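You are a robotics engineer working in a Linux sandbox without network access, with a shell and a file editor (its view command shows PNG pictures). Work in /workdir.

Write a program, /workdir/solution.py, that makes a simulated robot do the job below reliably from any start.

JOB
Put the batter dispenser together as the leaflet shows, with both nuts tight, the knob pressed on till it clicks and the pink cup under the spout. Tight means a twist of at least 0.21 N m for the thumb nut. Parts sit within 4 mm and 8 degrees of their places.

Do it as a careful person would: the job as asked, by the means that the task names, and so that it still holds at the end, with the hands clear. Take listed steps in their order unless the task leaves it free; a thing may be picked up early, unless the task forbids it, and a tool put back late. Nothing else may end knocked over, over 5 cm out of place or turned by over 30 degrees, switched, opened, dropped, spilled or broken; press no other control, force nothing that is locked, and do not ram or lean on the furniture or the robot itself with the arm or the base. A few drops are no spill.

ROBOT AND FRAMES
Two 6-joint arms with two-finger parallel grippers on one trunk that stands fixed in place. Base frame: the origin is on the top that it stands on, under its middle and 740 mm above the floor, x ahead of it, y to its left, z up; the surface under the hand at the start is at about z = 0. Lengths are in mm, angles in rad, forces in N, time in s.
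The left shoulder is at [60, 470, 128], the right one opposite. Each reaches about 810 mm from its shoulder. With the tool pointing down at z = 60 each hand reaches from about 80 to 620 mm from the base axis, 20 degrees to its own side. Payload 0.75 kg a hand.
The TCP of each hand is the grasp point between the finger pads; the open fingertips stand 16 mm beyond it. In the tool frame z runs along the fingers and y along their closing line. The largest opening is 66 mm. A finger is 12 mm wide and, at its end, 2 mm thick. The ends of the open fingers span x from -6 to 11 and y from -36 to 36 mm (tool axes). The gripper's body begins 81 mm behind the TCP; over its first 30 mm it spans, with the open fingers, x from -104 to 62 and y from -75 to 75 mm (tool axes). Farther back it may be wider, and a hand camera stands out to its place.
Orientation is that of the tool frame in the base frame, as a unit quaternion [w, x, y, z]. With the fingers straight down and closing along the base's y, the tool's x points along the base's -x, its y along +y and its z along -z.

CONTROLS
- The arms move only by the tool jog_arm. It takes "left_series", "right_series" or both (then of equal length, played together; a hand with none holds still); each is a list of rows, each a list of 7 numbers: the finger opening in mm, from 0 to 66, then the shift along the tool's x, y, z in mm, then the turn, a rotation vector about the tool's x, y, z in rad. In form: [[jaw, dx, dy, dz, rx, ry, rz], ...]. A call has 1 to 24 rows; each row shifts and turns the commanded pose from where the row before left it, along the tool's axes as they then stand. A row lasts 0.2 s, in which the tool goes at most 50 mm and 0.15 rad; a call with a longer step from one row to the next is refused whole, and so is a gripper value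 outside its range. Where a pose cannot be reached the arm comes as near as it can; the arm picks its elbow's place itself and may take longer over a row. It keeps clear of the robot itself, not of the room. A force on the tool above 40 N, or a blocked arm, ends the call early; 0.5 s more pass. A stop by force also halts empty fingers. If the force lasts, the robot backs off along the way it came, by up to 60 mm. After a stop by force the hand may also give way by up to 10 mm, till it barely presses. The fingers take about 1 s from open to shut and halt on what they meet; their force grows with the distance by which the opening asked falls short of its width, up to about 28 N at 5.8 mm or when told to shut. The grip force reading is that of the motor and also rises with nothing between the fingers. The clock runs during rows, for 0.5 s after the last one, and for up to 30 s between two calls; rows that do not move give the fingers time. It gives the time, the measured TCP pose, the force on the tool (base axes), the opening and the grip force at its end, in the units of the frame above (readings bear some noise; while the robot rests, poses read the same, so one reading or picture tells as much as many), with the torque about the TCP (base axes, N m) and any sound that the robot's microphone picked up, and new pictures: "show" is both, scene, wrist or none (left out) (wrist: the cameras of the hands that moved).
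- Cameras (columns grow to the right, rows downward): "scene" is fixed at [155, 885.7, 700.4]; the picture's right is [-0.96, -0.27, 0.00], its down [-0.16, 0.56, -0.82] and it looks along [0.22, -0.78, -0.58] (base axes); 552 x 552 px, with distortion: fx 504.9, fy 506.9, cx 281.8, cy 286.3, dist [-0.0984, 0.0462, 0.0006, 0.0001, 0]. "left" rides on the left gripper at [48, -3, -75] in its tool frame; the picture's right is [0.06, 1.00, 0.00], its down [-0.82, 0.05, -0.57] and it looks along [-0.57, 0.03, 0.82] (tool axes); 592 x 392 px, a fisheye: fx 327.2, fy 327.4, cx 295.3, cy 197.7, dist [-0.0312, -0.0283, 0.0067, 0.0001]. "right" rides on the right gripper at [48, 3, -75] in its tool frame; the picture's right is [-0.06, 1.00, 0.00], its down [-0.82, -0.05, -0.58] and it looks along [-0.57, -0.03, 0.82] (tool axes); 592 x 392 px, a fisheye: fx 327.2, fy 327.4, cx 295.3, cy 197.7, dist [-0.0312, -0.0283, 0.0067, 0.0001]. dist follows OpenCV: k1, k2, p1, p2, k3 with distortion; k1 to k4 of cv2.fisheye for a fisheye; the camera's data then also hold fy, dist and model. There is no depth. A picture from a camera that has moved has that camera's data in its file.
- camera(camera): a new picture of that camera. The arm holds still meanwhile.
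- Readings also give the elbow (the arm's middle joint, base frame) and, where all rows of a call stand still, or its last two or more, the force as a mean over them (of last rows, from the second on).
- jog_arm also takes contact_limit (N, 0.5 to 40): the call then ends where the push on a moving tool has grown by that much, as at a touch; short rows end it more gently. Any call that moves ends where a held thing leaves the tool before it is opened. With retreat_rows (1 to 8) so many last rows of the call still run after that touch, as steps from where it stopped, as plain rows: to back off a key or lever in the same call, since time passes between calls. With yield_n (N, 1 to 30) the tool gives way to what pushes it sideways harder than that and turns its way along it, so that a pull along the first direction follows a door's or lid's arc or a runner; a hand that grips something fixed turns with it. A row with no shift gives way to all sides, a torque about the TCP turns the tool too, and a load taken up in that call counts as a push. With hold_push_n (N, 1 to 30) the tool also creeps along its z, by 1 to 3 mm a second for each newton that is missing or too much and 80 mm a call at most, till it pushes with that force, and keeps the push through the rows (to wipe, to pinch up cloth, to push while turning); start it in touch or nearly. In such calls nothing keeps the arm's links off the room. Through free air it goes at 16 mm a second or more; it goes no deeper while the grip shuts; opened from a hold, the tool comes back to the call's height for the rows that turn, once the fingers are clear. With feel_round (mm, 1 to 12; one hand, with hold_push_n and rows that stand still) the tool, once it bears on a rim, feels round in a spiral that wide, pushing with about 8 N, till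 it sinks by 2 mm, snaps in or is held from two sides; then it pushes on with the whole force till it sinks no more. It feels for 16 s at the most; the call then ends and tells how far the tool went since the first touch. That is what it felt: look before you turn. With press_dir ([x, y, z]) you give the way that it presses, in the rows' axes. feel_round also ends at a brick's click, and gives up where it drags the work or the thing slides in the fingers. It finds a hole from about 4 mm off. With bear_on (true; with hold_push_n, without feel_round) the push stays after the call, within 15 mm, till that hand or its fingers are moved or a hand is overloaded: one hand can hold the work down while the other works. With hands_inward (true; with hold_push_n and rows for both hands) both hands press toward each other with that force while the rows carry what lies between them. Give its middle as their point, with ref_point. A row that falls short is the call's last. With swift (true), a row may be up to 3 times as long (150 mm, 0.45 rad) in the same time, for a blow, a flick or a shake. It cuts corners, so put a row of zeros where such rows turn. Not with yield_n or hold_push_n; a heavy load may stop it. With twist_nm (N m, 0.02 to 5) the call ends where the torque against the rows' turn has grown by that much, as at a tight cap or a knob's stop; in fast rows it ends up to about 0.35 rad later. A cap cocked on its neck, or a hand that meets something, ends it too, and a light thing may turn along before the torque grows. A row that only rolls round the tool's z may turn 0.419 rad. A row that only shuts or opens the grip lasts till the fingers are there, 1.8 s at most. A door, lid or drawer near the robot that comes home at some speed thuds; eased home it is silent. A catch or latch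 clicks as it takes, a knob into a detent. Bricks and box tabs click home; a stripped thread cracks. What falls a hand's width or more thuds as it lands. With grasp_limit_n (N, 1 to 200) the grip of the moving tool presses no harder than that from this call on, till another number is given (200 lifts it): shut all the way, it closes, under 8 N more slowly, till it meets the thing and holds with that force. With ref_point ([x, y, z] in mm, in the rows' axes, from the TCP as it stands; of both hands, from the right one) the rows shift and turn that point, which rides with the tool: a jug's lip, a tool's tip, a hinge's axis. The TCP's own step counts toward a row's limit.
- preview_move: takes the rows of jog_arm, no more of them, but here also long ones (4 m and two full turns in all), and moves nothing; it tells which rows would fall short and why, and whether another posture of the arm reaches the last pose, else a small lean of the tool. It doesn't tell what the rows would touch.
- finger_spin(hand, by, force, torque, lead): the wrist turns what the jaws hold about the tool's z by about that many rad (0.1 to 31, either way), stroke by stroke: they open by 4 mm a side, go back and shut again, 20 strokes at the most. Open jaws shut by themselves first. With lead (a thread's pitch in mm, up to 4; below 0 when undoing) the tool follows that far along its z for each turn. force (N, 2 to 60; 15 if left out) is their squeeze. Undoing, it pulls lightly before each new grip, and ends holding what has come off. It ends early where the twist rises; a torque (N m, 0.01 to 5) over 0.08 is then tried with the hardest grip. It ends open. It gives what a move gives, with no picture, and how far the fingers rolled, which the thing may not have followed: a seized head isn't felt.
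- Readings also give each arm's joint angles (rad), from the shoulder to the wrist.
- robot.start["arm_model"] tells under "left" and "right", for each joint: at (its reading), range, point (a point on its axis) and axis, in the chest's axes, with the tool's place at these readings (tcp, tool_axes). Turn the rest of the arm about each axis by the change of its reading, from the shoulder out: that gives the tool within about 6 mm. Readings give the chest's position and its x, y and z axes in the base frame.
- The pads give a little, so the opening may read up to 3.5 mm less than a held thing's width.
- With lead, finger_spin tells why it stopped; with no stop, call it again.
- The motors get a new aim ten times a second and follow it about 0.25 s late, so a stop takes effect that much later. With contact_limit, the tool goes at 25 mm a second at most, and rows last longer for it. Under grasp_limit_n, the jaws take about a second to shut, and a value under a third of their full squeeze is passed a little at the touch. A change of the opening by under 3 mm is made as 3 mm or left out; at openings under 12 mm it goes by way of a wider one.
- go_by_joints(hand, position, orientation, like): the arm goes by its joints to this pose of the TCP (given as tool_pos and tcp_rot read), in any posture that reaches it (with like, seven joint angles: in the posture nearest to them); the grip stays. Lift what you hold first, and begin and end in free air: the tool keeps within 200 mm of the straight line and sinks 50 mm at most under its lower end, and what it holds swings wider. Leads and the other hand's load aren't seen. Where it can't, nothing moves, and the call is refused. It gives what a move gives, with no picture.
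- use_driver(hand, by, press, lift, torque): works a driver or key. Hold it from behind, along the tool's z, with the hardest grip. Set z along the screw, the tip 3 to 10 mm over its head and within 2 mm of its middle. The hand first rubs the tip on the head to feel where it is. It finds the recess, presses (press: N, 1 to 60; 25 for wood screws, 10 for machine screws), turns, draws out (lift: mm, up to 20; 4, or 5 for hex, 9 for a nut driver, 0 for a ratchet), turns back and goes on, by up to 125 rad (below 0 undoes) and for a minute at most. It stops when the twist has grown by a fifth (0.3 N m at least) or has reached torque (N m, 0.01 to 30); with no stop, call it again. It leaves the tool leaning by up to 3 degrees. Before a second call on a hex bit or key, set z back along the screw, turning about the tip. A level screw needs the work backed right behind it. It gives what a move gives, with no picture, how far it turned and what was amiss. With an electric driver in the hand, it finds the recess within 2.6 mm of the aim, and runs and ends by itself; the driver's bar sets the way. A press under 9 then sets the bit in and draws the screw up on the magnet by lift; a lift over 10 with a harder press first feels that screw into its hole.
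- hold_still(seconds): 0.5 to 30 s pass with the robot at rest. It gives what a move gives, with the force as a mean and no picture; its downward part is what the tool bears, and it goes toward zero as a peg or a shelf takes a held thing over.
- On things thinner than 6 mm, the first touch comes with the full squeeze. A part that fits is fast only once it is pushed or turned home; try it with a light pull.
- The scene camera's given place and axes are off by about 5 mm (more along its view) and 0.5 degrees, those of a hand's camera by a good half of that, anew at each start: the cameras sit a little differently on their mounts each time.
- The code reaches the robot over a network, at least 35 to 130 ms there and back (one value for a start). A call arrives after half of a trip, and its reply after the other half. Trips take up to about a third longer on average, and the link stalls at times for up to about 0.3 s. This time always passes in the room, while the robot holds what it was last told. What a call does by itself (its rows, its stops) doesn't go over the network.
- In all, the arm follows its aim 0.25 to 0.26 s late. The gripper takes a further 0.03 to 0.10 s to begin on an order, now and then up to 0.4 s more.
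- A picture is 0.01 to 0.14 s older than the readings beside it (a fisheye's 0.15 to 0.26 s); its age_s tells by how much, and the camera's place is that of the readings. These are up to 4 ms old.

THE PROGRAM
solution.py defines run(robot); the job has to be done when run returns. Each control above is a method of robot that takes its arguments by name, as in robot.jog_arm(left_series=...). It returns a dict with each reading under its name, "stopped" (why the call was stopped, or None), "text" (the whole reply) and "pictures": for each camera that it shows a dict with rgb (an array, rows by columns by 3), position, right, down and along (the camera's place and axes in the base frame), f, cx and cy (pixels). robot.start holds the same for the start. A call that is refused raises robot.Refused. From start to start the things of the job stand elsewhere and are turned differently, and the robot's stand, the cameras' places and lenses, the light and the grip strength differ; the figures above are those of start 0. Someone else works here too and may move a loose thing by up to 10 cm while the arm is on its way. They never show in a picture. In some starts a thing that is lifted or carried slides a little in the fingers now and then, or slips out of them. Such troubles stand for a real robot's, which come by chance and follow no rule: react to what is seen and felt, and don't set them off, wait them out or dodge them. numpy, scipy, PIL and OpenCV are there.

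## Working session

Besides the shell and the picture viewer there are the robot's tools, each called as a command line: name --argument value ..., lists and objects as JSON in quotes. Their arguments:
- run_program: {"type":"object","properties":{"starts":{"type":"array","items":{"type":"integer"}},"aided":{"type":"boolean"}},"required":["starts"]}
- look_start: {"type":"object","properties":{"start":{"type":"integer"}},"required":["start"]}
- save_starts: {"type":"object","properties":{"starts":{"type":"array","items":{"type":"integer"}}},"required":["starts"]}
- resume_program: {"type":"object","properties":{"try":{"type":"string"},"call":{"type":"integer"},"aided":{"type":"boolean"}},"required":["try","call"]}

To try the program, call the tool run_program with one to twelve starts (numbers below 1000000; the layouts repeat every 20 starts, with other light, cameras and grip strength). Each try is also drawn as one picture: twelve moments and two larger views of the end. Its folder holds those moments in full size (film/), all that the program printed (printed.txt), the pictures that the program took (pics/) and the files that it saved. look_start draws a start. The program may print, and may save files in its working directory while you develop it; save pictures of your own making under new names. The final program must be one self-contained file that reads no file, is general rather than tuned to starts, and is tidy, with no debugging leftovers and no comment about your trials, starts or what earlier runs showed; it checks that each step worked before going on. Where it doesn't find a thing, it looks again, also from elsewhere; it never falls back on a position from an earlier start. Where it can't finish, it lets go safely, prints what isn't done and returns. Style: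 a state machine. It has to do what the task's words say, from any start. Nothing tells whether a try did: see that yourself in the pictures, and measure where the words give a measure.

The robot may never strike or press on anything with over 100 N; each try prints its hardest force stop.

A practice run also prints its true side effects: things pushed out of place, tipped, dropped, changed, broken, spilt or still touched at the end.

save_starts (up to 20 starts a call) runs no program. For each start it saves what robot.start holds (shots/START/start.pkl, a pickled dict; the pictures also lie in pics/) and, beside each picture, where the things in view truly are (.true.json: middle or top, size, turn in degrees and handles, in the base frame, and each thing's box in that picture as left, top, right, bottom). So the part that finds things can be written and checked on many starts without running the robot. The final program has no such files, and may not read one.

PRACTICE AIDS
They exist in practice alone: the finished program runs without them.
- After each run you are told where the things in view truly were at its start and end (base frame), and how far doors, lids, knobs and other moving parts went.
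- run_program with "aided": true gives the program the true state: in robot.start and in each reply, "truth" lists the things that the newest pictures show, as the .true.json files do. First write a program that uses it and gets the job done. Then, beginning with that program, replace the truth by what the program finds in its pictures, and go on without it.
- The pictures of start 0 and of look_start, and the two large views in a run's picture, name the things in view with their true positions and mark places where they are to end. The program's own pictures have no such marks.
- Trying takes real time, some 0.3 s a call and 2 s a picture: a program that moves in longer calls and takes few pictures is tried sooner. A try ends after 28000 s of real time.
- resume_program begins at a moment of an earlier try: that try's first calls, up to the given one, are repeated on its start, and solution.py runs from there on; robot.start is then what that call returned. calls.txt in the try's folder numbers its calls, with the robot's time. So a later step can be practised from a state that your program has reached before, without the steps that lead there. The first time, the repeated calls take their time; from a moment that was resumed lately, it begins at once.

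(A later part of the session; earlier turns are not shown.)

```bash
cd /workdir; grep -n -A200 "DROP nut" runs/056_start214/log.txt | cut -c1-150 | grep -v "^[0-9]*- *[0-9 .]*\]$" | head -100
```

```text
146: 147  302 DROP nut 6 of 6
147- 148  304   <jog_arm> None heard: thud
148- 149  304 TROUBLE dropped on purpose 
149- 149  304 STATE recover the first nut tight
150- 151  306 STATE survey the first nut tight
151- 194  355    board [315.8 -22.   -0.1] [-0.   0.   0.2] deg (np.float64(0.8359708615925647), 3981)
152- 194  362    follow stand 5 0.81 3034 [ 88.  68.  87.  75.  90.  85.   0.  62.  17.  85.  77.  90.  81.  93.  88.   0.  86.  63.  49.  61.   0.  6
153-  72.  91.  93.   0.  67.  90.  91.  96.  91.  92.  87.  99.   0.  93.   0.  84.  79.  83.  96.  92.  84. 100.  99.  72.  90.  89.  90.  78.  84. 
154- 194  365       nut bonus 0.05 support 0.48 139 [ -78.4 -437.6   -2. ] tilt 28
155- 194  365       nut bonus 0.03 support 0.61 119 [ -85.  -432.4   -1.2] tilt 22
156- 194  365       nut bonus 0.03 support 0.50 122 [-88.4 429.    0.2] tilt 35
157- 194  365       nut bonus 0.03 support 0.43 120 [ -89.2 -435.8    0.9] tilt 29
158- 194  366       nut bonus 0.02 support 0.45 117 [-84.2 429.5   0.4] tilt 18
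159- 194  366 STATE next_step the first nut tight
160- 194  366 STATE search_guide the first nut tight
161- 203  381       nut bonus 0.00 support 0.09 226 [280.2  72.2 189.5] tilt 3
162- 203  381       nut bonus 0.00 support 0.12 232 [279.9  73.2 191.8] tilt 1
163- 203  381       nut bonus 0.00 support 0.10 241 [279.7  73.7 196.2] tilt 1
164- 203  381       nut bonus 0.00 support 0.12 246 [280.2  73.1 202.2] tilt 2
165- 203  381       nut bonus 0.00 support 0.12 250 [278.8  73.  205.8] tilt 2
166- 203  382       nut bonus 0.00 support 0.14 251 [280.3  72.9 208.2] tilt 1
167- 203  382       nut bonus -1.00 support 0.31 253 [ -86.5 -432.1   -0.8] tilt 18
168- 203  382       nut bonus -0.10 support 0.30 225 [290.   83.7 194. ] tilt 77
169- 203  382       nut bonus -0.10 support 0.38 231 [283.1  78.6 187.2] tilt 74
170- 203  382       nut bonus -0.10 support 0.21 316 [294.2  80.5 192.9] tilt 111
171- 203  382       nut bonus -0.10 support 0.31 187 [280.1  76.  188.7] tilt 57
172- 203  382 TROUBLE the nut is not in sight 
173- 203  382 STATE recover the first nut tight
174- 203  382 STATE survey the first nut tight
175- 246  425    board [315.8 -22.   -0.1] [-0.  -0.   0.2] deg (np.float64(0.7839655636265805), 3717)
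176- 246  430    follow stand 5 0.77 3022 [ 65.  88.  81.  88.  84.  79.   0.  84.  94.  76.  78.  44.  93.  87.  96.   0.  79.  92.  63.   0.  56.   
177-   0.  94.   0.   0.  82.   0.  94.  87.  29.   0.  95. 100.   0.  95.   0.  73.  80.  93.  58.  71.  80.  97.  92.  61.  84.  92.  55.  84.  91. 
178- 246  435       nut bonus 0.03 support 0.50 536 [403.1 179.6  24.1] tilt 16
179- 246  435       nut bonus 0.03 support 0.49 540 [403.  179.4  24.1] tilt 15
180- 246  435       nut bonus 0.03 support 0.51 566 [404.2 180.2  22.5] tilt 15
181- 246  436       nut bonus 0.03 support 0.49 578 [404.8 179.4  22.2] tilt 22
182- 246  436       nut bonus 0.03 support 0.45 531 [402.5 179.4  23.6] tilt 7
183- 246  436 STATE next_step the first nut tight
184- 246  436 STATE search_guide the first nut tight
185- 256  450       nut bonus 0.00 support 0.10 233 [279.8  72.8 190.7] tilt 0
186- 256  450       nut bonus 0.00 support 0.10 225 [280.   73.1 192.4] tilt 5
187- 256  450       nut bonus 0.00 support 0.11 238 [280.4  73.  196.6] tilt 3
188- 256  450       nut bonus 0.00 support 0.13 247 [280.8  73.2 201.9] tilt 2
189- 256  450       nut bonus 0.00 support 0.09 253 [280.7  73.4 205.6] tilt 1
190- 256  450       nut bonus 0.00 support 0.15 252 [280.7  73.6 209.4] tilt 4
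191- 256  450       nut bonus -1.00 support 0.33 291 [404.4 180.4  24.1] tilt 20
192- 256  450       nut bonus -0.10 support 0.29 222 [290.5  83.5 194.2] tilt 79
193- 256  450       nut bonus -0.10 support 0.29 190 [280.8  75.9 189. ] tilt 57
194- 256  450       nut bonus -0.10 support 0.15 306 [272.9  80.  194.5] tilt 95
195- 256  451       nut bonus -0.10 support 0.21 261 [287.6  79.2 191.1] tilt 100
196- 256  451 TROUBLE the nut is not in sight 
197- 256  451 STATE recover the first nut tight
198- 256  451 STATE survey the first nut tight
199- 299  498    board [315.7 -22.   -0.1] [-0.   0.   0.2] deg (np.float64(0.8292017848289539), 4034)
200- 299  503    follow stand 5 0.81 3079 [ 88.  66.  88.  81.  89.  84.   0.  75.  25.  88.  75. 100.  78.  89.  89.   0.  83.  63.  47.  65.  50. 10
201-  78.  88.  95.   0.  85.  88.  89.  95.  88.  97.  96.  95.   0.  97.   0.  84.  74.  84.  93.  98.  81.  95.  98.  71.  94.  78.  96.  77.  85. 
202- 299  506       nut bonus 0.03 support 0.47 98 [-84.6 423.7  15.8] tilt 92
203- 299  507       nut bonus 0.03 support 0.47 175 [ -60.1 -430.3    0.9] tilt 7
204- 299  507       nut bonus 0.02 support 0.32 156 [ -70.4 -430.5    3.6] tilt 30
205- 299  507       nut bonus 0.02 support 0.37 171 [ -62.1 -431.3    6.2] tilt 3
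206- 299  507       nut bonus 0.02 support 0.31 104 [-88.9 427.1  -2. ] tilt 32
207- 299  507 STATE next_step the first nut tight
208- 299  507 STATE search_guide the first nut tight
209- 308  521       nut bonus 0.00 support 0.10 232 [280.3  72.4 190.3] tilt 1
210- 308  521       nut bonus 0.00 support 0.10 233 [280.5  73.3 192.5] tilt 3
211- 308  522       nut bonus 0.00 support 0.09 242 [279.3  73.5 196.3] tilt 1
212- 308  522       nut bonus 0.00 support 0.11 248 [280.2  72.8 201.3] tilt 2
213- 308  522       nut bonus 0.00 support 0.13 250 [279.5  73.2 205.1] tilt 1
214- 308  522       nut bonus 0.00 support 0.11 253 [280.1  72.8 208.6] tilt 2
215- 308  522       nut bonus -1.00 support 0.26 227 [ -60.4 -430.     1.8] tilt 5
216- 308  522       nut bonus -0.10 support 0.26 238 [287.2  81.  188.7] tilt 53
217- 308  522       nut bonus -0.10 support 0.40 230 [280.1  75.6 188.9] tilt 57
218- 308  522       nut bonus -0.10 support 0.12 309 [272.3  78.7 194.6] tilt 102
219- 308  522       nut bonus -0.10 support 0.30 190 [282.2  77.6 186.3] tilt 79
220- 308  522 TROUBLE the nut is not in sight 
221- 308  522 STATE recover the first nut tight
222- 308  522 STATE survey the first nut tight
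223- 353  574    board [315.8 -21.7  -0.1] [-0.   0.   0.2] deg (np.float64(0.831306990881459), 3948)
224- 353  582    follow stand 5 0.79 2462 [ 88.  64.  90.  81.  87.  82.   0.  94.  77.  85.  43.  88.  91.  90.  96.   0.  65.  71.  35.   0.   0.   
225-   0. 100.  87.   0.   0.  94.  95.  82.  98.  59.  93. 100.   0.  70.  96.  72.  96.  81.  77.  96.  68.  96.  94.  85.  85.  87.  85.  80.  82. 
226- 353  587       nut bonus 0.04 support 0.34 116 [-85.1 416.4   1.3] tilt 28
227- 353  587       nut bonus 0.03 support 0.56 126 [ -82.7 -413.8   10. ] tilt 23
228- 353  587       nut bonus 0.03 support 0.49 126 [ -85.1 -414.6    8.4] tilt 14
229- 353  588       nut bonus 0.03 support 0.56 127 [ -89.1 -414.8    7.7] tilt 22
230- 353  588       nut bonus 0.03 support 0.42 122 [-92.6 413.2   1.7] tilt 19
231- 353  588 STATE next_step the first nut tight
232- 353  588 STATE search_guide the first nut tight
233- 363  605       nut bonus 0.00 support 0.10 230 [279.8  71.9 189.3] tilt 2
234- 363  605       nut bonus 0.00 support 0.11 227 [279.4  72.6 192.1] tilt 4
235- 363  605       nut bonus 0.00 support 0.07 241 [280.5  73.6 196.7] tilt 3
236- 363  606       nut bonus 0.00 support 0.09 248 [280.7  73.5 202.8] tilt 2
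237- 363  606       nut bonus 0.00 support 0.14 253 [280.9  73.6 205. ] tilt 2
238- 363  606       nut bonus 0.00 support 0.12 253 [279.4  73.4 209.2] tilt 2
239- 363  606       nut bonus -1.00 support 0.27 258 [ -83.1 -413.3   11.3] tilt 23
240- 363  606       nut bonus -0.10 support 0.43 232 [287.7  66.4 194.6] tilt 75
241- 363  606       nut bonus -0.10 support 0.28 189 [287.4  67.5 193.8] tilt 75
242- 363  607       nut bonus -0.10 support 0.38 234 [280.2  76.7 189.1] tilt 57
243- 363  607       nut bonus -0.10 support 0.20 259 [285.6  79.9 190.2] tilt 94
244- 363  607 TROUBLE the nut is not in sight 
245- 363  607 STATE recover the first nut tight
```

```bash
cd /workdir; python3 dev/sm.py 056 212 | cut -c1-260;  grep -n -A150 "DROP rod" runs/056_start212/log.txt | cut -c1-150 | grep -v "support 0.[0-3]" | head -50
```

```text
===== 056_start212 layout 12 1104 1691 STATE recover the rod in the funnel
survey@0 
   32 201 site [325.1 3.4 12. ] [ -0. -0. -107.5] deg 13 ['cup']
clear_site@32 put_by@58 
   71 238 site [324.8 3.4 12. ] [ -0. -0. -97.5] deg 13 []
   112 288 carried [(array([-1. , -0.9, 4.4]), array([ 2.5, -12.2, 3.2]), 12.6), (array([11.3, -5.6, 5.2]), array([-2.4, -2.5, -1.8]), 15.4)]
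survey@115 [185 cup] 
   205 438 <jog_arm> stopped in row 7 (left hand): the held thing left the tool; the commanded pose is now the measured one stopped in row 7 (left hand): the held thing left
   205 438 TROUBLE a move was stopped: stopped in row 7 (left hand): the held thing left the tool; the commanded pose is now the measured one
survey@209 
   278 516 TROUBLE dropped on purpose
survey@279 [324 yoke] tw. 29. 34. 39.] [506 first nut] 
   529 891 <jog_arm> stopped in row 3 (left hand): the force on the tool passed its limit at 43 N (the readings are from after the stop); the commanded pose is now the measu
   529 891 TROUBLE a move was stopped: stopped in row 3 (left hand): the force on the tool passed its limit at 43 N (the readings are from after the stop); the commanded pos
   530 893 <jog_arm> None stops so far: 1, the hardest at 43 N
   531 894 <jog_arm> None stops so far: 1, the hardest at 43 N
survey@531 
   532 896 <jog_arm> None stops so far: 1, the hardest at 43 N
   533 897 <jog_arm> None stops so far: 1, the hardest at 43 N
   534 898 <jog_arm> None stops so far: 1, the hardest at 43 N
   536 900 <jog_arm> None stops so far: 1, the hardest at 43 N
   538 902 <jog_arm> None stops so far: 1, the hardest at 43 N
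   540 904 <jog_arm> None stops so far: 1, the hardest at 43 N
   542 907 <jog_arm> None stops so far: 1, the hardest at 43 N
   544 909 <jog_arm> None stops so far: 1, the hardest at 43 N
   546 911 <jog_arm> None stops so far: 1, the hardest at 43 N
   547 913 <jog_arm> None stops so far: 1, the hardest at 43 N
   549 915 <jog_arm> None stops so far: 1, the hardest at 43 N
   551 917 <jog_arm> None stops so far: 1, the hardest at 43 N
   553 920 <jog_arm> None stops so far: 1, the hardest at 43 N
   555 922 <jog_arm> None stops so far: 1, the hardest at 43 N
   557 924 <jog_arm> None stops so far: 1, the hardest at 43 N
   559 926 <jog_arm> None stops so far: 1, the hardest at 43 N
   560 936 <jog_arm> None stops so far: 1, the hardest at 43 N
   562 939 <jog_arm> None stops so far: 1, the hardest at 43 N
   563 940 <jog_arm> None stops so far: 1, the hardest at 43 N
   565 950 <jog_arm> None stops so far: 1, the hardest at 43 N
   567 951 <jog_arm> None stops so far: 1, the hardest at 43 N
   568 952 <jog_arm> None stops so far: 1, the hardest at 43 N
   569 952 <jog_arm> None stops so far: 1, the hardest at 43 N
   570 953 <jog_arm> None stops so far: 1, the hardest at 43 N
   571 953 <jog_arm> None stops so far: 1, the hardest at 43 N
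   573 955 <jog_arm> None stops so far: 1, the hardest at 43 N
   574 955 <jog_arm> None stops so far: 1, the hardest at 43 N
   575 956 <jog_arm> None stops so far: 1, the hardest at 43 N
   576 956 <jog_arm> None stops so far: 1, the hardest at 43 N
   577 957 <jog_arm> None stops so far: 1, the hardest at 43 N
   578 957 <jog_arm> None stops so far: 1, the hardest at 43 N
   579 958 <jog_arm> None stops so far: 1, the hardest at 43 N
   580 960 <jog_arm> None stops so far: 1, the hardest at 43 N
put_by@581 
   582 962 <jog_arm> None stops so far: 1, the hardest at 43 N
   583 963 <jog_arm> None stops so far: 1, the hardest at 43 N
   583 963 TROUBLE dropped on purpose
   584 964 <jog_arm> None stops so far: 1, the hardest at 43 N
   585 965 <jog_arm> None stops so far: 1, the hardest at 43 N
survey@585 
   586 966 <jog_arm> None stops so far: 1, the hardest at 43 N
   587 967 <jog_arm> None stops so far: 1, the hardest at 43 N
   589 969 <jog_arm> None stops so far: 1, the hardest at 43 N
   591 971 <jog_arm> None stops so far: 1, the hardest at 43 N
   593 972 <jog_arm> None stops so far: 1, the hardest at 43 N
   595 974 <jog_arm> None stops so far: 1, the hardest at 43 N
   597 976 <jog_arm> None stops so far: 1, the hardest at 43 N
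   599 977 <jog_arm> None stops so far: 1, the hardest at 43 N
   601 979 <jog_arm> None stops so far: 1, the hardest at 43 N
   602 981 <jog_arm> None stops so far: 1, the hardest at 43 N
   604 982 <jog_arm> None stops so far: 1, the hardest at 43 N
   606 984 <jog_arm> None stops so far: 1, the hardest at 43 N
   607 985 <jog_arm> None stops so far: 1, the hardest at 43 N
   609 986 <jog_arm> None stops so far: 1, the hardest at 43 N
   611 988 <jog_arm> None stops so far: 1, the hardest at 43 N
   613 989 <jog_arm> None stops so far: 1, the hardest at 43 N
   615 991 <jog_arm> None stops so far: 1, the hardest at 43 N
   617 993 <jog_arm> None stops so far: 1, the hardest at 43 N
   619 995 <jog_arm> None stops so far: 1, the hardest at 43 N
   621 997 <jog_arm> None stops so far: 1, the hardest at 43 N
   622 998 <jog_arm> None stops so far: 1, the hardest at 43 N
   624 999 <jog_arm> None stops so far: 1, the hardest at 43 N
   626 1001 <jog_arm> None stops so far: 1, the hardest at 43 N
   627 1018 <jog_arm> None stops so far: 1, the hardest at 43 N
   628 1019 <jog_arm> None stops so far: 1, the hardest at 43 N
   630 1022 <jog_arm> None stops so far: 1, the hardest at 43 N
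   631 1022 <jog_arm> None stops so far: 1, the hardest at 43 N
   633 1036 <jog_arm> None stops so far: 1, the hardest at 43 N
   634 1037 <jog_arm> None stops so far: 1, the hardest at 43 N
   635 1038 <jog_arm> None stops so far: 1, the hardest at 43 N
   637 1040 <jog_arm> None stops so far: 1, the hardest at 43 N
   638 1040 <jog_arm> None stops so far: 1, the hardest at 43 N
   639 1041 <jog_arm> None stops so far: 1, the hardest at 43 N
   641 1042 <jog_arm> None stops so far: 1, the hardest at 43 N
   642 1043 <jog_arm> None stops so far: 1, the hardest at 43 N
   643 1043 <jog_arm> None stops so far: 1, the hardest at 43 N
   644 1044 <jog_arm> None stops so far: 1, the hardest at 43 N
   645 1044 <jog_arm> None stops so far: 1, the hardest at 43 N
   646 1045 <jog_arm> None stops so far: 1, the hardest at 43 N
   647 1045 <jog_arm> None stops so far: 1, the hardest at 43 N
   648 1046 <jog_arm> None stops so far: 1, the hardest at 43 N
   649 1047 <jog_arm> None stops so far: 1, the hardest at 43 N
   650 1048 <jog_arm> None stops so far: 1, the hardest at 43 N
   651 1048 <jog_arm> None stops so far: 1, the hardest at 43 N
   652 1049 <jog_arm> None stops so far: 1, the hardest at 43 N
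   653 1050 <jog_arm> None stops so far: 1, the hardest at 43 N
put_by@654 
   655 1054 <jog_arm> None stops so far: 1, the hardest at 43 N
   657 1056 <jog_arm> None stops so far: 1, the hardest at 43 N
   658 1056 <jog_arm> None stops so far: 1, the hardest at 43 N
   659 1057 <jog_arm> None stops so far: 1, the hardest at 43 N
   660 1059 <jog_arm> None stops so far: 1, the hardest at 43 N
   661 1061 <jog_arm> None stops so far: 1, the hardest at 43 N
   662 1062 <jog_arm> None stops so far: 1, the hardest at 43 N
   663 1065 <jog_arm> None stops so far: 1, the hardest at 43 N
   665 1068 <jog_arm> None stops so far: 1, the hardest at 43 N
   667 1070 <jog_arm> None stops so far: 1, the hardest at 43 N
   668 1073 <jog_arm> None stops so far: 1, the hardest at 43 N
   670 1074 <jog_arm> None stops so far: 1, the hardest at 43 N
   671 1074 <jog_arm> None stops so far: 1, the hardest at 43 N
   672 1075 <jog_arm> None stops so far: 1, the hardest at 43 N
   674 1076 <jog_arm> None stops so far: 1, the hardest at 43 N
   675 1077 <jog_arm> None stops so far: 1, the hardest at 43 N
   676 1077 <jog_arm> None stops so far: 1, the hardest at 43 N
   677 1079 <jog_arm> None stops so far: 1, the hardest at 43 N
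   678 1080 <jog_arm> None stops so far: 1, the hardest at 43 N
   680 1084 <jog_arm> None stops so far: 1, the hardest at 43 N
   681 1089 <jog_arm> None stops so far: 1, the hardest at 43 N
   684 1093 <jog_arm> None stops so far: 1, the hardest at 43 N
   685 1093 <jog_arm> None stops so far: 1, the hardest at 43 N
   686 1094 <jog_arm> None stops so far: 1, the hardest at 43 N
   687 1095 <jog_arm> None stops so far: 1, the hardest at 43 N
   690 1100 <jog_arm> None stops so far: 1, the hardest at 43 N
   691 1101 <jog_arm> None stops so far: 1, the hardest at 43 N
   692 1102 <jog_arm> None stops so far: 1, the hardest at 43 N
   693 1103 <jog_arm> None stops so far: 1, the hardest at 43 N
   694 1103 <jog_arm> None stops so far: 1, the hardest at 43 N
   695 1104 <jog_arm> None stops so far: 1, the hardest at 43 N
   696 1105 <jog_arm> None stops so far: 1, the hardest at 43 N
   697 1106 <jog_arm> None stops so far: 1, the hardest at 43 N
   698 1108 <jog_arm> None stops so far: 1, the hardest at 43 N
   699 1109 <jog_arm> None stops so far: 1, the hardest at 43 N
   700 1111 <jog_arm> None stops so far: 1, the hardest at 43 N
   703 1121 <jog_arm> None stops so far: 1, the hardest at 43 N
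   704 1124 <jog_arm> None stops so far: 1, the hardest at 43 N
   705 1125 <jog_arm> None stops so far: 1, the hardest at 43 N
   706 1126 <jog_arm> None stops so far: 1, the hardest at 43 N
   707 1127 <jog_arm> None stops so far: 1, the hardest at 43 N
   709 1129 <jog_arm> None stops so far: 1, the hardest at 43 N
   711 1130 <jog_arm> None stops so far: 1, the hardest at 43 N
   712 1131 <jog_arm> None stops so far: 1, the hardest at 43 N
   713 1131 <jog_arm> None stops so far: 1, the hardest at 43 N
   714 1132 <jog_arm> None stops so far: 1, the hardest at 43 N
   715 1133 <jog_arm> None stops so far: 1, the hardest at 43 N
   716 1133 <jog_arm> None stops so far: 1, the hardest at 43 N
   717 1133 <jog_arm> None stops so far: 1, the hardest at 43 N
   718 1134 <jog_arm> None stops so far: 1, the hardest at 43 N
   719 1134 <jog_arm> None stops so far: 1, the hardest at 43 N
   720 1136 <jog_arm> None stops so far: 1, the hardest at 43 N
   721 1140 <jog_arm> None stops so far: 1, the hardest at 43 N
   722 1142 <jog_arm> None stops so far: 1, the hardest at 43 N
   723 1143 <jog_arm> None stops so far: 1, the hardest at 43 N
   725 1145 <jog_arm> None stops so far: 1, the hardest at 43 N
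   727 1147 <jog_arm> None stops so far: 1, the hardest at 43 N
   728 1148 <jog_arm> None stops so far: 1, the hardest at 43 N
   729 1148 <jog_arm> None stops so far: 1, the hardest at 43 N
   730 1149 <jog_arm> None stops so far: 1, the hardest at 43 N
   731 1149 <jog_arm> None stops so far: 1, the hardest at 43 N
   732 1151 <jog_arm> None stops so far: 1, the hardest at 43 N
   733 1156 <jog_arm> None stops so far: 1, the hardest at 43 N
   734 1157 <jog_arm> None stops so far: 1, the hardest at 43 N
   735 1158 <jog_arm> None stops so far: 1, the hardest at 43 N
   737 1160 <jog_arm> None stops so far: 1, the hardest at 43 N
   739 1162 <jog_arm> None stops so far: 1, the hardest at 43 N
   740 1163 <jog_arm> None stops so far: 1, the hardest at 43 N
   741 1163 <jog_arm> None stops so far: 1, the hardest at 43 N
   742 1164 <jog_arm> None stops so far: 1, the hardest at 43 N
   743 1164 <jog_arm> None stops so far: 1, the hardest at 43 N
   744 1165 <jog_arm> None stops so far: 1, the hardest at 43 N
   745 1166 <jog_arm> None stops so far: 1, the hardest at 43 N
   746 1166 <jog_arm> None stops so far: 1, the hardest at 43 N
   747 1167 <jog_arm> None stops so far: 1, the hardest at 43 N
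   748 1169 <jog_arm> None stops so far: 1, the hardest at 43 N
   749 1172 <jog_arm> None stops so far: 1, the hardest at 43 N
   750 1173 <jog_arm> None stops so far: 1, the hardest at 43 N
   751 1174 <jog_arm> None stops so far: 1, the hardest at 43 N
   753 1176 <jog_arm> None stops so far: 1, the hardest at 43 N
   755 1178 <jog_arm> None stops so far: 1, the hardest at 43 N
   756 1179 <jog_arm> None stops so far: 1, the hardest at 43 N
   757 1179 <jog_arm> None stops so far: 1, the hardest at 43 N
   758 1179 <jog_arm> None stops so far: 1, the hardest at 43 N
   759 1181 <jog_arm> None stops so far: 1, the hardest at 43 N
   760 1186 <jog_arm> None stops so far: 1, the hardest at 43 N
   761 1188 <jog_arm> None stops so far: 1, the hardest at 43 N
   762 1189 <jog_arm> None stops so far: 1, the hardest at 43 N
   763 1190 <jog_arm> None stops so far: 1, the hardest at 43 N
   765 1191 <jog_arm> None stops so far: 1, the hardest at 43 N
   767 1193 <jog_arm> None stops so far: 1, the hardest at 43 N
   768 1194 <jog_arm> None stops so far: 1, the hardest at 43 N
   769 1194 <jog_arm> None stops so far: 1, the hardest at 43 N
   770 1196 <jog_arm> None stops so far: 1, the hardest at 43 N
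   771 1198 <jog_arm> None stops so far: 1, the hardest at 43 N
   772 1199 <jog_arm> None stops so far: 1, the hardest at 43 N
   773 1201 <jog_arm> None stops so far: 1, the hardest at 43 N
   774 1204 <jog_arm> None stops so far: 1, the hardest at 43 N
   775 1206 <jog_arm> None stops so far: 1, the hardest at 43 N
   776 1208 <jog_arm> None stops so far: 1, the hardest at 43 N
   777 1209 <jog_arm> None stops so far: 1, the hardest at 43 N
   778 1211 <jog_arm> None stops so far: 1, the hardest at 43 N
   779 1213 <jog_arm> None stops so far: 1, the hardest at 43 N
   780 1214 <jog_arm> None stops so far: 1, the hardest at 43 N
   781 1215 <jog_arm> None stops so far: 1, the hardest at 43 N
   783 1217 <jog_arm> None stops so far: 1, the hardest at 43 N
   785 1218 <jog_arm> None stops so far: 1, the hardest at 43 N
   786 1219 <jog_arm> None stops so far: 1, the hardest at 43 N
   787 1219 <jog_arm> None stops so far: 1, the hardest at 43 N
   788 1220 <jog_arm> None stops so far: 1, the hardest at 43 N
   789 1220 <jog_arm> None stops so far: 1, the hardest at 43 N
   790 1223 <jog_arm> None stops so far: 1, the hardest at 43 N
   791 1224 <jog_arm> None stops so far: 1, the hardest at 43 N
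   792 1226 <jog_arm> None stops so far: 1, the hardest at 43 N
   793 1228 <jog_arm> None stops so far: 1, the hardest at 43 N
   794 1230 <jog_arm> None stops so far: 1, the hardest at 43 N
   795 1232 <jog_arm> None stops so far: 1, the hardest at 43 N
   796 1234 <jog_arm> None stops so far: 1, the hardest at 43 N
   797 1236 <jog_arm> None stops so far: 1, the hardest at 43 N
   798 1238 <jog_arm> None stops so far: 1, the hardest at 43 N
   799 1240 <jog_arm> None stops so far: 1, the hardest at 43 N
   800 1242 <jog_arm> None stops so far: 1, the hardest at 43 N
   801 1244 <jog_arm> None stops so far: 1, the hardest at 43 N
   802 1245 <jog_arm> None stops so far: 1, the hardest at 43 N
   803 1247 <jog_arm> None stops so far: 1, the hardest at 43 N
   804 1249 <jog_arm> None stops so far: 1, the hardest at 43 N
   805 1251 <jog_arm> None stops so far: 1, the hardest at 43 N
   806 1253 <jog_arm> None stops so far: 1, the hardest at 43 N
   807 1254 <jog_arm> None stops so far: 1, the hardest at 43 N
   808 1255 <jog_arm> None stops so far: 1, the hardest at 43 N
   810 1257 <jog_arm> None stops so far: 1, the hardest at 43 N
< truncated lines 236-254 >
... None stops so far: 1, the hardest at 43 N
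   833 1289 <jog_arm> None stops so far: 1, the hardest at 43 N
   834 1291 <jog_arm> None stops so far: 1, the hardest at 43 N
   835 1292 <jog_arm> None stops so far: 1, the hardest at 43 N
   836 1293 <jog_arm> None stops so far: 1, the hardest at 43 N
   837 1294 <jog_arm> None stops so far: 1, the hardest at 43 N
   838 1296 <jog_arm> None stops so far: 1, the hardest at 43 N
   839 1297 <jog_arm> None stops so far: 1, the hardest at 43 N
   840 1298 <jog_arm> None stops so far: 1, the hardest at 43 N
   841 1299 <jog_arm> None stops so far: 1, the hardest at 43 N
   842 1301 <jog_arm> None stops so far: 1, the hardest at 43 N
   843 1303 <jog_arm> None stops so far: 1, the hardest at 43 N
tw. 33. 39. 44.] 
   844 1304 <jog_arm> None stops so far: 1, the hardest at 43 N
   845 1305 <jog_arm> None stops so far: 1, the hardest at 43 N
[846 second nut] 
   847 1308 <jog_arm> None stops so far: 1, the hardest at 43 N
   848 1308 <jog_arm> None stops so far: 1, the hardest at 43 N
   850 1311 <jog_arm> None stops so far: 1, the hardest at 43 N
   852 1315 <jog_arm> None stops so far: 1, the hardest at 43 N
   854 1317 <jog_arm> None stops so far: 1, the hardest at 43 N
   855 1317 <jog_arm> None stops so far: 1, the hardest at 43 N
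   857 1319 <jog_arm> None stops so far: 1, the hardest at 43 N
   858 1319 <jog_arm> None stops so far: 1, the hardest at 43 N
   859 1320 <jog_arm> None stops so far: 1, the hardest at 43 N
   860 1320 <jog_arm> None stops so far: 1, the hardest at 43 N
   861 1322 <jog_arm> None stops so far: 1, the hardest at 43 N
   862 1323 <jog_arm> None stops so far: 1, the hardest at 43 N
   864 1327 <jog_arm> None stops so far: 1, the hardest at 43 N
   865 1329 <jog_arm> None stops so far: 1, the hardest at 43 N
   868 1331 <jog_arm> None stops so far: 1, the hardest at 43 N
   869 1333 <jog_arm> None stops so far: 1, the hardest at 43 N
   872 1336 <jog_arm> None stops so far: 1, the hardest at 43 N
   873 1337 <jog_arm> None stops so far: 1, the hardest at 43 N
   874 1337 <jog_arm> None stops so far: 1, the hardest at 43 N
   875 1338 <jog_arm> None stops so far: 1, the hardest at 43 N
   876 1339 <jog_arm> None stops so far: 1, the hardest at 43 N
   877 1339 <jog_arm> None stops so far: 1, the hardest at 43 N
   878 1340 <jog_arm> None stops so far: 1, the hardest at 43 N
   879 1341 <jog_arm> None stops so far: 1, the hardest at 43 N
   880 1342 <jog_arm> None stops so far: 1, the hardest at 43 N
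   881 1342 <jog_arm> None stops so far: 1, the hardest at 43 N
   882 1343 <jog_arm> None stops so far: 1, the hardest at 43 N
   883 1345 <jog_arm> None stops so far: 1, the hardest at 43 N
   884 1346 <jog_arm> None stops so far: 1, the hardest at 43 N
   885 1348 <jog_arm> None stops so far: 1, the hardest at 43 N
   886 1349 <jog_arm> None stops so far: 1, the hardest at 43 N
   887 1350 <jog_arm> None stops so far: 1, the hardest at 43 N
   888 1351 <jog_arm> None stops so far: 1, the hardest at 43 N
   889 1353 <jog_arm> None stops so far: 1, the hardest at 43 N
   890 1354 <jog_arm> None stops so far: 1, the hardest at 43 N
   891 1356 <jog_arm> None stops so far: 1, the hardest at 43 N
   894 1359 <jog_arm> None stops so far: 1, the hardest at 43 N
   895 1360 <jog_arm> None stops so far: 1, the hardest at 43 N
[897 funnel] 
   898 1365 <jog_arm> None stops so far: 1, the hardest at 43 N
   900 1367 <jog_arm> None stops so far: 1, the hardest at 43 N
   902 1370 <jog_arm> None stops so far: 1, the hardest at 43 N
   903 1372 <jog_arm> None stops so far: 1, the hardest at 43 N
   905 1374 <jog_arm> None stops so far: 1, the hardest at 43 N
   906 1374 <jog_arm> None stops so far: 1, the hardest at 43 N
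   908 1375 <jog_arm> None stops so far: 1, the hardest at 43 N
   909 1376 <jog_arm> None stops so far: 1, the hardest at 43 N
   910 1376 <jog_arm> None stops so far: 1, the hardest at 43 N
   911 1377 <jog_arm> None stops so far: 1, the hardest at 43 N
   912 1379 <jog_arm> None stops so far: 1, the hardest at 43 N
   914 1382 <jog_arm> None stops so far: 1, the hardest at 43 N
   915 1383 <jog_arm> None stops so far: 1, the hardest at 43 N
   915 1383 TROUBLE dropped on purpose
   916 1383 <jog_arm> None stops so far: 1, the hardest at 43 N
   917 1384 <jog_arm> None stops so far: 1, the hardest at 43 N
survey@917 
   918 1385 <jog_arm> None stops so far: 1, the hardest at 43 N
   919 1386 <jog_arm> None stops so far: 1, the hardest at 43 N
   921 1388 <jog_arm> None stops so far: 1, the hardest at 43 N
   923 1389 <jog_arm> None stops so far: 1, the hardest at 43 N
   925 1391 <jog_arm> None stops so far: 1, the hardest at 43 N
   927 1392 <jog_arm> None stops so far: 1, the hardest at 43 N
   929 1393 <jog_arm> None stops so far: 1, the hardest at 43 N
   931 1396 <jog_arm> None stops so far: 1, the hardest at 43 N
   932 1396 <jog_arm> None stops so far: 1, the hardest at 43 N
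   934 1398 <jog_arm> None stops so far: 1, the hardest at 43 N
   935 1399 <jog_arm> None stops so far: 1, the hardest at 43 N
   937 1400 <jog_arm> None stops so far: 1, the hardest at 43 N
   939 1402 <jog_arm> None stops so far: 1, the hardest at 43 N
   940 1403 <jog_arm> None stops so far: 1, the hardest at 43 N
   942 1404 <jog_arm> None stops so far: 1, the hardest at 43 N
   944 1406 <jog_arm> None stops so far: 1, the hardest at 43 N
   946 1407 <jog_arm> None stops so far: 1, the hardest at 43 N
   948 1409 <jog_arm> None stops so far: 1, the hardest at 43 N
   950 1410 <jog_arm> None stops so far: 1, the hardest at 43 N
   952 1413 <jog_arm> None stops so far: 1, the hardest at 43 N
   953 1413 <jog_arm> None stops so far: 1, the hardest at 43 N
   955 1415 <jog_arm> None stops so far: 1, the hardest at 43 N
   956 1416 <jog_arm> None stops so far: 1, the hardest at 43 N
   958 1417 <jog_arm> None stops so far: 1, the hardest at 43 N
   960 1419 <jog_arm> None stops so far: 1, the hardest at 43 N
   961 1451 <jog_arm> None stops so far: 1, the hardest at 43 N
   963 1454 <jog_arm> None stops so far: 1, the hardest at 43 N
   964 1459 TROUBLE the rod is not in sight
survey@964 
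   965 1461 <jog_arm> None stops so far: 1, the hardest at 43 N
   966 1462 <jog_arm> None stops so far: 1, the hardest at 43 N
   968 1464 <jog_arm> None stops so far: 1, the hardest at 43 N
   970 1466 <jog_arm> None stops so far: 1, the hardest at 43 N
   972 1468 <jog_arm> None stops so far: 1, the hardest at 43 N
   974 1469 <jog_arm> None stops so far: 1, the hardest at 43 N
   976 1471 <jog_arm> None stops so far: 1, the hardest at 43 N
   978 1473 <jog_arm> None stops so far: 1, the hardest at 43 N
   980 1476 <jog_arm> None stops so far: 1, the hardest at 43 N
   981 1477 <jog_arm> None stops so far: 1, the hardest at 43 N
   983 1478 <jog_arm> None stops so far: 1, the hardest at 43 N
   985 1480 <jog_arm> None stops so far: 1, the hardest at 43 N
   986 1481 <jog_arm> None stops so far: 1, the hardest at 43 N
   988 1482 <jog_arm> None stops so far: 1, the hardest at 43 N
   990 1485 <jog_arm> None stops so far: 1, the hardest at 43 N
   992 1486 <jog_arm> None stops so far: 1, the hardest at 43 N
   994 1488 <jog_arm> None stops so far: 1, the hardest at 43 N
   996 1489 <jog_arm> None stops so far: 1, the hardest at 43 N
   998 1491 <jog_arm> None stops so far: 1, the hardest at 43 N
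   1000 1494 <jog_arm> None stops so far: 1, the hardest at 43 N
   1001 1494 <jog_arm> None stops so far: 1, the hardest at 43 N
   1003 1496 <jog_arm> None stops so far: 1, the hardest at 43 N
   1005 1498 <jog_arm> None stops so far: 1, the hardest at 43 N
   1006 1538 <jog_arm> None stops so far: 1, the hardest at 43 N
   1008 1540 <jog_arm> None stops so far: 1, the hardest at 43 N
   1009 1544 TROUBLE the rod is not in sight
survey@1009 
   1010 1546 <jog_arm> None stops so far: 1, the hardest at 43 N
   1011 1547 <jog_arm> None stops so far: 1, the hardest at 43 N
   1013 1548 <jog_arm> None stops so far: 1, the hardest at 43 N
   1015 1550 <jog_arm> None stops so far: 1, the hardest at 43 N
   1017 1551 <jog_arm> None stops so far: 1, the hardest at 43 N
   1019 1553 <jog_arm> None stops so far: 1, the hardest at 43 N
   1021 1554 <jog_arm> None stops so far: 1, the hardest at 43 N
   1023 1556 <jog_arm> None stops so far: 1, the hardest at 43 N
   1024 1557 <jog_arm> None stops so far: 1, the hardest at 43 N
   1026 1559 <jog_arm> None stops so far: 1, the hardest at 43 N
   1027 1560 <jog_arm> None stops so far: 1, the hardest at 43 N
   1029 1561 <jog_arm> None stops so far: 1, the hardest at 43 N
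   1031 1563 <jog_arm> None stops so far: 1, the hardest at 43 N
   1032 1564 <jog_arm> None stops so far: 1, the hardest at 43 N
   1034 1565 <jog_arm> None stops so far: 1, the hardest at 43 N
   1036 1567 <jog_arm> None stops so far: 1, the hardest at 43 N
   1038 1568 <jog_arm> None stops so far: 1, the hardest at 43 N
   1040 1570 <jog_arm> None stops so far: 1, the hardest at 43 N
   1042 1571 <jog_arm> None stops so far: 1, the hardest at 43 N
   1044 1573 <jog_arm> None stops so far: 1, the hardest at 43 N
   1045 1573 <jog_arm> None stops so far: 1, the hardest at 43 N
   1047 1576 <jog_arm> None stops so far: 1, the hardest at 43 N
   1048 1576 <jog_arm> None stops so far: 1, the hardest at 43 N
   1050 1578 <jog_arm> None stops so far: 1, the hardest at 43 N
   1052 1579 <jog_arm> None stops so far: 1, the hardest at 43 N
   1053 1611 <jog_arm> None stops so far: 1, the hardest at 43 N
   1055 1613 <jog_arm> None stops so far: 1, the hardest at 43 N
   1057 1618 <jog_arm> None stops so far: 1, the hardest at 43 N
   1059 1621 <jog_arm> None stops so far: 1, the hardest at 43 N
   1060 1627 TROUBLE the rod is not in sight
survey@1060 
   1061 1629 <jog_arm> None stops so far: 1, the hardest at 43 N
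   1062 1630 <jog_arm> None stops so far: 1, the hardest at 43 N
   1063 1631 <jog_arm> None stops so far: 1, the hardest at 43 N
   1065 1633 <jog_arm> None stops so far: 1, the hardest at 43 N
   1067 1634 <jog_arm> None stops so far: 1, the hardest at 43 N
   1069 1636 <jog_arm> None stops so far: 1, the hardest at 43 N
   1071 1638 <jog_arm> None stops so far: 1, the hardest at 43 N
   1073 1639 <jog_arm> None stops so far: 1, the hardest at 43 N
   1075 1642 <jog_arm> None stops so far: 1, the hardest at 43 N
   1076 1642 <jog_arm> None stops so far: 1, the hardest at 43 N
   1078 1645 <jog_arm> None stops so far: 1, the hardest at 43 N
   1079 1646 <jog_arm> None stops so far: 1, the hardest at 43 N
   1081 1647 <jog_arm> None stops so far: 1, the hardest at 43 N
   1083 1649 <jog_arm> None stops so far: 1, the hardest at 43 N
   1084 1650 <jog_arm> None stops so far: 1, the hardest at 43 N
   1086 1652 <jog_arm> None stops so far: 1, the hardest at 43 N
   1088 1654 <jog_arm> None stops so far: 1, the hardest at 43 N
   1090 1656 <jog_arm> None stops so far: 1, the hardest at 43 N
   1092 1658 <jog_arm> None stops so far: 1, the hardest at 43 N
   1094 1659 <jog_arm> None stops so far: 1, the hardest at 43 N
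   1096 1661 <jog_arm> None stops so far: 1, the hardest at 43 N
   1097 1662 <jog_arm> None stops so far: 1, the hardest at 43 N
   1099 1664 <jog_arm> None stops so far: 1, the hardest at 43 N
   1100 1665 <jog_arm> None stops so far: 1, the hardest at 43 N
   1102 1666 <jog_arm> None stops so far: 1, the hardest at 43 N
   1104 1668 <jog_arm> None stops so far: 1, the hardest at 43 N
   1104 1691 TROUBLE the rod is not in sight

949: 913 1379 DROP rod 3 of 13
950- 914 1382   <jog_arm> None stops so far: 1, the hardest at 43 N
951- 915 1383   <jog_arm> None stops so far: 1, the hardest at 43 N
952- 915 1383 TROUBLE dropped on purpose 
953- 915 1383 STATE recover the rod in the funnel
954- 916 1383   <jog_arm> None stops so far: 1, the hardest at 43 N
955- 917 1384   <jog_arm> None stops so far: 1, the hardest at 43 N
956- 917 1384 STATE survey the rod in the funnel
957- 918 1385   <jog_arm> None stops so far: 1, the hardest at 43 N
958- 919 1386   <jog_arm> None stops so far: 1, the hardest at 43 N
959- 921 1388   <jog_arm> None stops so far: 1, the hardest at 43 N
960- 923 1389   <jog_arm> None stops so far: 1, the hardest at 43 N
961- 925 1391   <jog_arm> None stops so far: 1, the hardest at 43 N
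962- 927 1392   <jog_arm> None stops so far: 1, the hardest at 43 N
963- 929 1393   <jog_arm> None stops so far: 1, the hardest at 43 N
964- 931 1396   <jog_arm> None stops so far: 1, the hardest at 43 N
965- 932 1396   <jog_arm> None stops so far: 1, the hardest at 43 N
966- 934 1398   <jog_arm> None stops so far: 1, the hardest at 43 N
967- 935 1399   <jog_arm> None stops so far: 1, the hardest at 43 N
968- 937 1400   <jog_arm> None stops so far: 1, the hardest at 43 N
969- 939 1402   <jog_arm> None stops so far: 1, the hardest at 43 N
970- 940 1403   <jog_arm> None stops so far: 1, the hardest at 43 N
971- 942 1404   <jog_arm> None stops so far: 1, the hardest at 43 N
972- 944 1406   <jog_arm> None stops so far: 1, the hardest at 43 N
973- 946 1407   <jog_arm> None stops so far: 1, the hardest at 43 N
974- 948 1409   <jog_arm> None stops so far: 1, the hardest at 43 N
975- 950 1410   <jog_arm> None stops so far: 1, the hardest at 43 N
976- 952 1413   <jog_arm> None stops so far: 1, the hardest at 43 N
977- 953 1413   <jog_arm> None stops so far: 1, the hardest at 43 N
978- 955 1415   <jog_arm> None stops so far: 1, the hardest at 43 N
979- 956 1416   <jog_arm> None stops so far: 1, the hardest at 43 N
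980- 958 1417   <jog_arm> None stops so far: 1, the hardest at 43 N
981- 960 1419   <jog_arm> None stops so far: 1, the hardest at 43 N
982- 960 1425    board [331.5  25.4  -0.1] [-0.   0.   3.6] deg (np.float64(0.8201657458563536), 3620)
983- 960 1430    follow stand 5 0.8 2887 [72. 79. 87. 71. 91. 91.  0. 79. 67. 80. 79. 80. 76. 97. 87.  0. 78. 82. 62. 58.  0. 60.  0. 61.  0. 59.  0. 
984-  0. 89.  0. 62.  0. 82. 78. 77. 88.  0. 85.  0. 74.  0.  0. 63. 64.  0.  0.  0.  0.  0.  0.  0. 90. 91.  0.  0.  0.  0.  0.  0. 65. 61. 73. 75.  
985-  0. 50. 72. 67. 81.  0. 74.  0. 78.  0. 92. 84. 88. 93. 89. 89. 94. 93. 80. 71. 58. 90. 85. 79. 69. 95. 77. 55.]
998- 960 1446 STATE next_step the rod in the funnel
999- 960 1446 STATE search_guide the rod in the funnel
1000- 961 1451   <jog_arm> None stops so far: 1, the hardest at 43 N
1001- 963 1454   <jog_arm> None stops so far: 1, the hardest at 43 N
1011- 964 1459       rod bonus -0.10 support 0.43 229 [261.1  86.8 102.7] tilt 84
1013- 964 1459 TROUBLE the rod is not in sight 
1014- 964 1459 STATE recover the rod in the funnel
1015- 964 1460 STATE survey the rod in the funnel
1016- 965 1461   <jog_arm> None stops so far: 1, the hardest at 43 N
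1017- 966 1462   <jog_arm> None stops so far: 1, the hardest at 43 N
1018- 968 1464   <jog_arm> None stops so far: 1, the hardest at 43 N
1019- 970 1466   <jog_arm> None stops so far: 1, the hardest at 43 N
1020- 972 1468   <jog_arm> None stops so far: 1, the hardest at 43 N
```

```bash
cd /workdir; grep -n "stops so far" dev/debug.py; sed -n 1,40p dev/debug.py | grep -n "jog_arm\|<%s>\|extra\|text" ; grep -v "stops so far: 1, the hardest at 43 N *$" runs/056_start212/log.txt > /tmp/l212.txt; grep "  board \[" /tmp/l212.txt | cut -c1-80; awk '$1>=71 && $1<=114' /tmp/l212.txt | cut -c1-210 | head -50; awk '$1>=506 && $1<=530' runs/056_start212/log.txt | cut -c1-170 | head -40
```

```text
23:    """counts calls, keeps the newest truth, logs odd texts"""
31:            extra=[l for l in r['text'].split('\n') if not l.startswith(('time_s','left_','right_','chest','truth')) and l.strip() and 'joints allow' not in l]
32:            if name!='camera' and (extra or r.get('stopped')): log('  <%s>'%name,r.get('stopped'),' | '.join(extra)[:500])
  28   35    board [366.5  31.3   0. ] [-0.   0.   0.4] deg (np.float64(0.667485
 139  318    board [330.6  26.1  -0. ] [ 0.  -0.   3.6] deg (np.float64(0.757789
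 253  484    board [331.6  26.3  -0.1] [-0.   0.   3.6] deg (np.float64(0.798509
 320  564    board [331.2  26.   -0. ] [ 0.  -0.   3.6] deg (np.float64(0.791032
 559  929    board [331.6  26.2  -0. ] [ 0.  -0.   3.6] deg (np.float64(0.821710
 626 1005    board [331.6  25.8  -0. ] [0.  0.  3.6] deg (np.float64(0.829268292
 960 1425    board [331.5  25.4  -0.1] [-0.   0.   3.6] deg (np.float64(0.820165
1005 1501    board [331.6  25.2  -0. ] [0.  0.  3.5] deg (np.float64(0.814553353
1052 1583    board [331.4  25.6  -0.1] [-0.   0.   3.6] deg (np.float64(0.825688
1104 1672    board [331.3  25.4  -0.1] [0.  0.  3.6] deg (np.float64(0.821529745
  71  237       stand bonus 0.00 support 0.82 1095 [510.3 -11.2 103.3] tilt 3
  71  237 stand [504.8 -11.6   8. ] [  -5.1   -0.2 -177.4] deg reach 206
  71  238 site [324.8   3.4  12. ] [ -0.   -0.  -97.5] deg 13 []
  75  242    follow stand 5 0.89 215 [89.]
  79  245    follow stand 5 0.84 246 [84.]
  85  248    follow stand 5 0.82 560 [82.]
  85  249      STRAIN [ 4.1 -1.3  1.2] 4 4
  86  249      STRAIN [ 6.1 -4.7  0. ] 3 4
  87  249      STRAIN [ 4.6 -4.3 -0.7] 2 4
  91  252    follow stand 5 0.8 601 [80.]
  97  257    slide [504.8 -11.6  12. ] [  -0.    -0.  -177.5] deg [-76.  -79.9 123.9 119.9] [ 4.3  4.7 -9.   4.5 -2.2  1.8] [array([ 18.2, -11.2,  -2.6]), array([11.1,  9.8, -4.5])] [-81.3 -52.7]
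  98  260    slide [504.8 -11.6  12. ] [  -0.    -0.  -177.5] deg [-76.  -79.9 123.9 119.9] [ 3.5  3.7 -9.   3.6 -3.1  1.6] [array([0.8, 1.4, 0.9]), array([  7.2,   3.5, -11.8])] [-28.8 -53.4]
  99  262    slide [489.8 -11.6  12. ] [  -0.    -0.  -167.5] deg [-50.1 -71.4 145.3 124.1] [ 1.5  1.3 -8.9  0.6 -1.1  1.9] [array([ 15.8, -13.3,  -4.2]), array([ 9.1, 10.8, -6.4])] [-93.7 -56.9]
 100  264    slide [474.8 -11.6  12. ] [  -0.    -0.  -157.5] deg [-21.6 -59.5 156.5 125.6] [-0.9  2.1 -7.9 -1.7  1.9  2.5] [array([ 14.8, -11.5,  -5.1]), array([ 9.9, 15.2, -7.6])] [-60.3 -64.4]
 101  267    slide [459.8 -11.6  12. ] [  -0.    -0.  -147.5] deg [  9.1 -44.3 141.8 124.9] [-1.1  1.  -1.8 -6.   5.5  4.8] [array([ 15.3, -13.1,  -6.9]), array([  8. ,  16.4, -12.6])] [-60.3 -66.1]
 102  270    slide [444.8   3.4  12. ] [  -0.    -0.  -137.5] deg [ 41.5 -25.7 130.5 122.3] [-2.  -0.2 10.4 -3.5 -2.2 12.3] [array([ 13.9, -13.5,  -6.7]), array([ -2.8,  -0.7, -13.2])] [-49.  -15.1]
 103  273    slide [429.8   3.4  12. ] [  -0.    -0.  -137.5] deg [ 56.5 -10.7 115.5 137.3] [-3.7  1.4  2.6 -0.7 -4.6  7. ] [array([ 5.8, -7.3, -5.6]), array([  7.1,   7.4, -11.1])] [-55.1 -52.1]
 104  275    slide [414.8   3.4  12. ] [  -0.    -0.  -137.5] deg [ 71.5   4.3 100.5 152.3] [-3.7  1.7  4.1 -0.4 -4.9  5.5] [array([ 7. , -8.3, -7.2]), array([  7.6,   6.6, -10.6])] [-56.3 -55.2]
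 105  277    slide [399.8   3.4  12. ] [  -0.    -0.  -127.5] deg [105.2  26.2  92.3 148.6] [-5.9  1.3  5.4 -1.5 -5.1  9.2] [array([  0.6,  -1.9, -11.4]), array([ -4.4,  -3.7, -12.2])] [-52.9 -12. ]
 106  279    slide [384.8   3.4  12. ] [  -0.    -0.  -117.5] deg [139.6  51.1  87.3 144.2] [-7.8  0.2  8.7 -1.3 -6.2 11.9] [array([ -4. ,   7.5, -11. ]), array([ -5.4,  -4.4, -11.2])] [-15.4  -2.7]
 107  280    slide [369.8   3.4  12. ] [  -0.    -0.  -107.5] deg [145.9  78.8  85.  139.7] [-6.6 -1.1  7.7  1.1 -6.7  8. ] [array([ -2.1,   6.9, -11.5]), array([ -6.6,  -4.5, -12.2])] [-16.   -1.8]
 108  282    slide [354.8   3.4  12. ] [ -0.   -0.  -97.5] deg [112.  108.9  85.1 135.8] [-6.7 -1.6  7.6  1.2 -5.7  6.9] [array([ -3.2,   9.5, -12. ]), array([ -6.6,  -5.1, -11.3])] [-10.7  -3.2]
 109  283    slide [339.8   3.4  12. ] [ -0.   -0.  -97.5] deg [ 97.  123.9  70.1 150.8] [-3.3 -1.9  5.5  6.5 -6.3  7. ] [array([ 3.9, -7.1, -9.9]), array([ 9.1,  3.4, -5.5])] [-54.5 -37.9]
 110  285    slide [324.8   3.4  12. ] [ -0.   -0.  -97.5] deg [ 82.  138.9  55.1 154.2] [-3.  -1.6  6.   7.1 -6.2  7.4] [array([ 4.6, -8.3, -9.6]), array([ 8.5,  3.9, -5. ])] [-53.4 -37.6]
 111  287    slide [324.8   3.4  12. ] [ -0.   -0.  -97.5] deg [ 82.  138.9  55.1 154.2] [-1.8 -1.   4.6 11.  -5.6  5.5] [array([ 2.5,  0. , -1.5]), array([10.1, -1.6, 11.5])] [-7.7 11.3]
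 112  288    carried [(array([-1. , -0.9,  4.4]), array([  2.5, -12.2,   3.2]), 12.6), (array([11.3, -5.6,  5.2]), array([-2.4, -2.5, -1.8]), 15.4)]
  84.  91.  88.  98.  99.  71.  67.  83.  71.  87.  66.  79.  76.  97.  63.]
 75. 85. 89. 90. 91. 82. 71. 87. 77. 74. 80.]
  96.  80.  96.   0.   0.   0.  88.  80.  94.   0.  87.  88.   0.   0.   0.  79.  75.   0.   0.  90.  75.   0.   0.   0.  64.  69.   0.   0.   0.   0.   0.   0.   0.  76.  91.  93.  87.  90.  91.
  98.  95.  72.  75.  82.  81.  71.  72.  83.  78.  98.  63.]
  96.  75.  97.   0.   0.   0.  75.  77.  94.   0.  58.  87.   0.   0.   0.  85.  77.   0.   0.  87.  80.   0.   0.   0.  65.  77.   0.   0.   0.   0.   0.   0.   0.  75.  86.   0.   0.   0.   0.
  96.   0.  91.   0.  97.   0.  75.  68.  96.  91.  84.  92.   0.  68.   0.  79.  77.  78.  82.   0.  89.   0.  83.   0.   0.  81.  77.   0.   0.   0.   0.   0.   0.   0.  89.  90.   0.   0.   0.
  89.  57.  88.  73.  79.  74.  89.  98.  56.]
  96.   0.  66.   0.  93.  94.  73.  94.  84.  80.  78.  87.   0.  66.  80.  76.  83.  64.  75.   0.  52.   0.  80.   0.   0.   0.  67.   0.   0.   0.   0.   0.  53.   0.   0.  92.   0.   0.   0.
  75.  89.  87.  83.  88.  79.  95.  80.  66.]
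 506  860    TRUTH dispenser stand [329.0, -5.0, 103.0] 88.0 0 [12.0, 193.0]
 506  860    TRUTH thumb nut [142.0, 247.0, 9.0] 93.0 0 [0.0, 17.0]
 506  860    TRUTH thumb nut [332.0, 90.0, 188.0] 54.0 0 [180.0, 197.0]
 506  860    follow nut 5 0.69 154 [ 69.  86. 100.]
 506  860    follow nut 24 0.7 155 [ 70.  86. 100.]
 506  861 check nut 0.68 [ 0.4 -0.2  0. ]
 506  861 STATE step_done the first nut tight
 506  861 STATE next_step the first nut tight
 511  868       nut bonus 0.00 support 0.82 228 [139.7 250.4   9.2] tilt 2
 511  868 STATE assess the second nut tight
 511  868 STATE choose_grasp the second nut tight
 511  874 plan left 0.65 pitch 15 [203.2  68.   11.8]
 511  874 STATE pick the second nut tight
 513  877    follow nut 5 0.59 147 [59.]
 513  877    follow nut 24 0.57 146 [57.]
 518  880    follow nut 5 0.55 172 [55.]
 518  880    follow nut 24 0.55 172 [55.]
 529  891   <jog_arm> stopped in row 3 (left hand): the force on the tool passed its limit at 43 N (the readings are from after the stop); the commanded pose is now the m
 529  891 TROUBLE a move was stopped: stopped in row 3 (left hand): the force on the tool passed its limit at 43 N (the readings are from after the stop); the commanded p
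 529  891 STATE recover the second nut tight
 530  893   <jog_arm> None stops so far: 1, the hardest at 43 N
```

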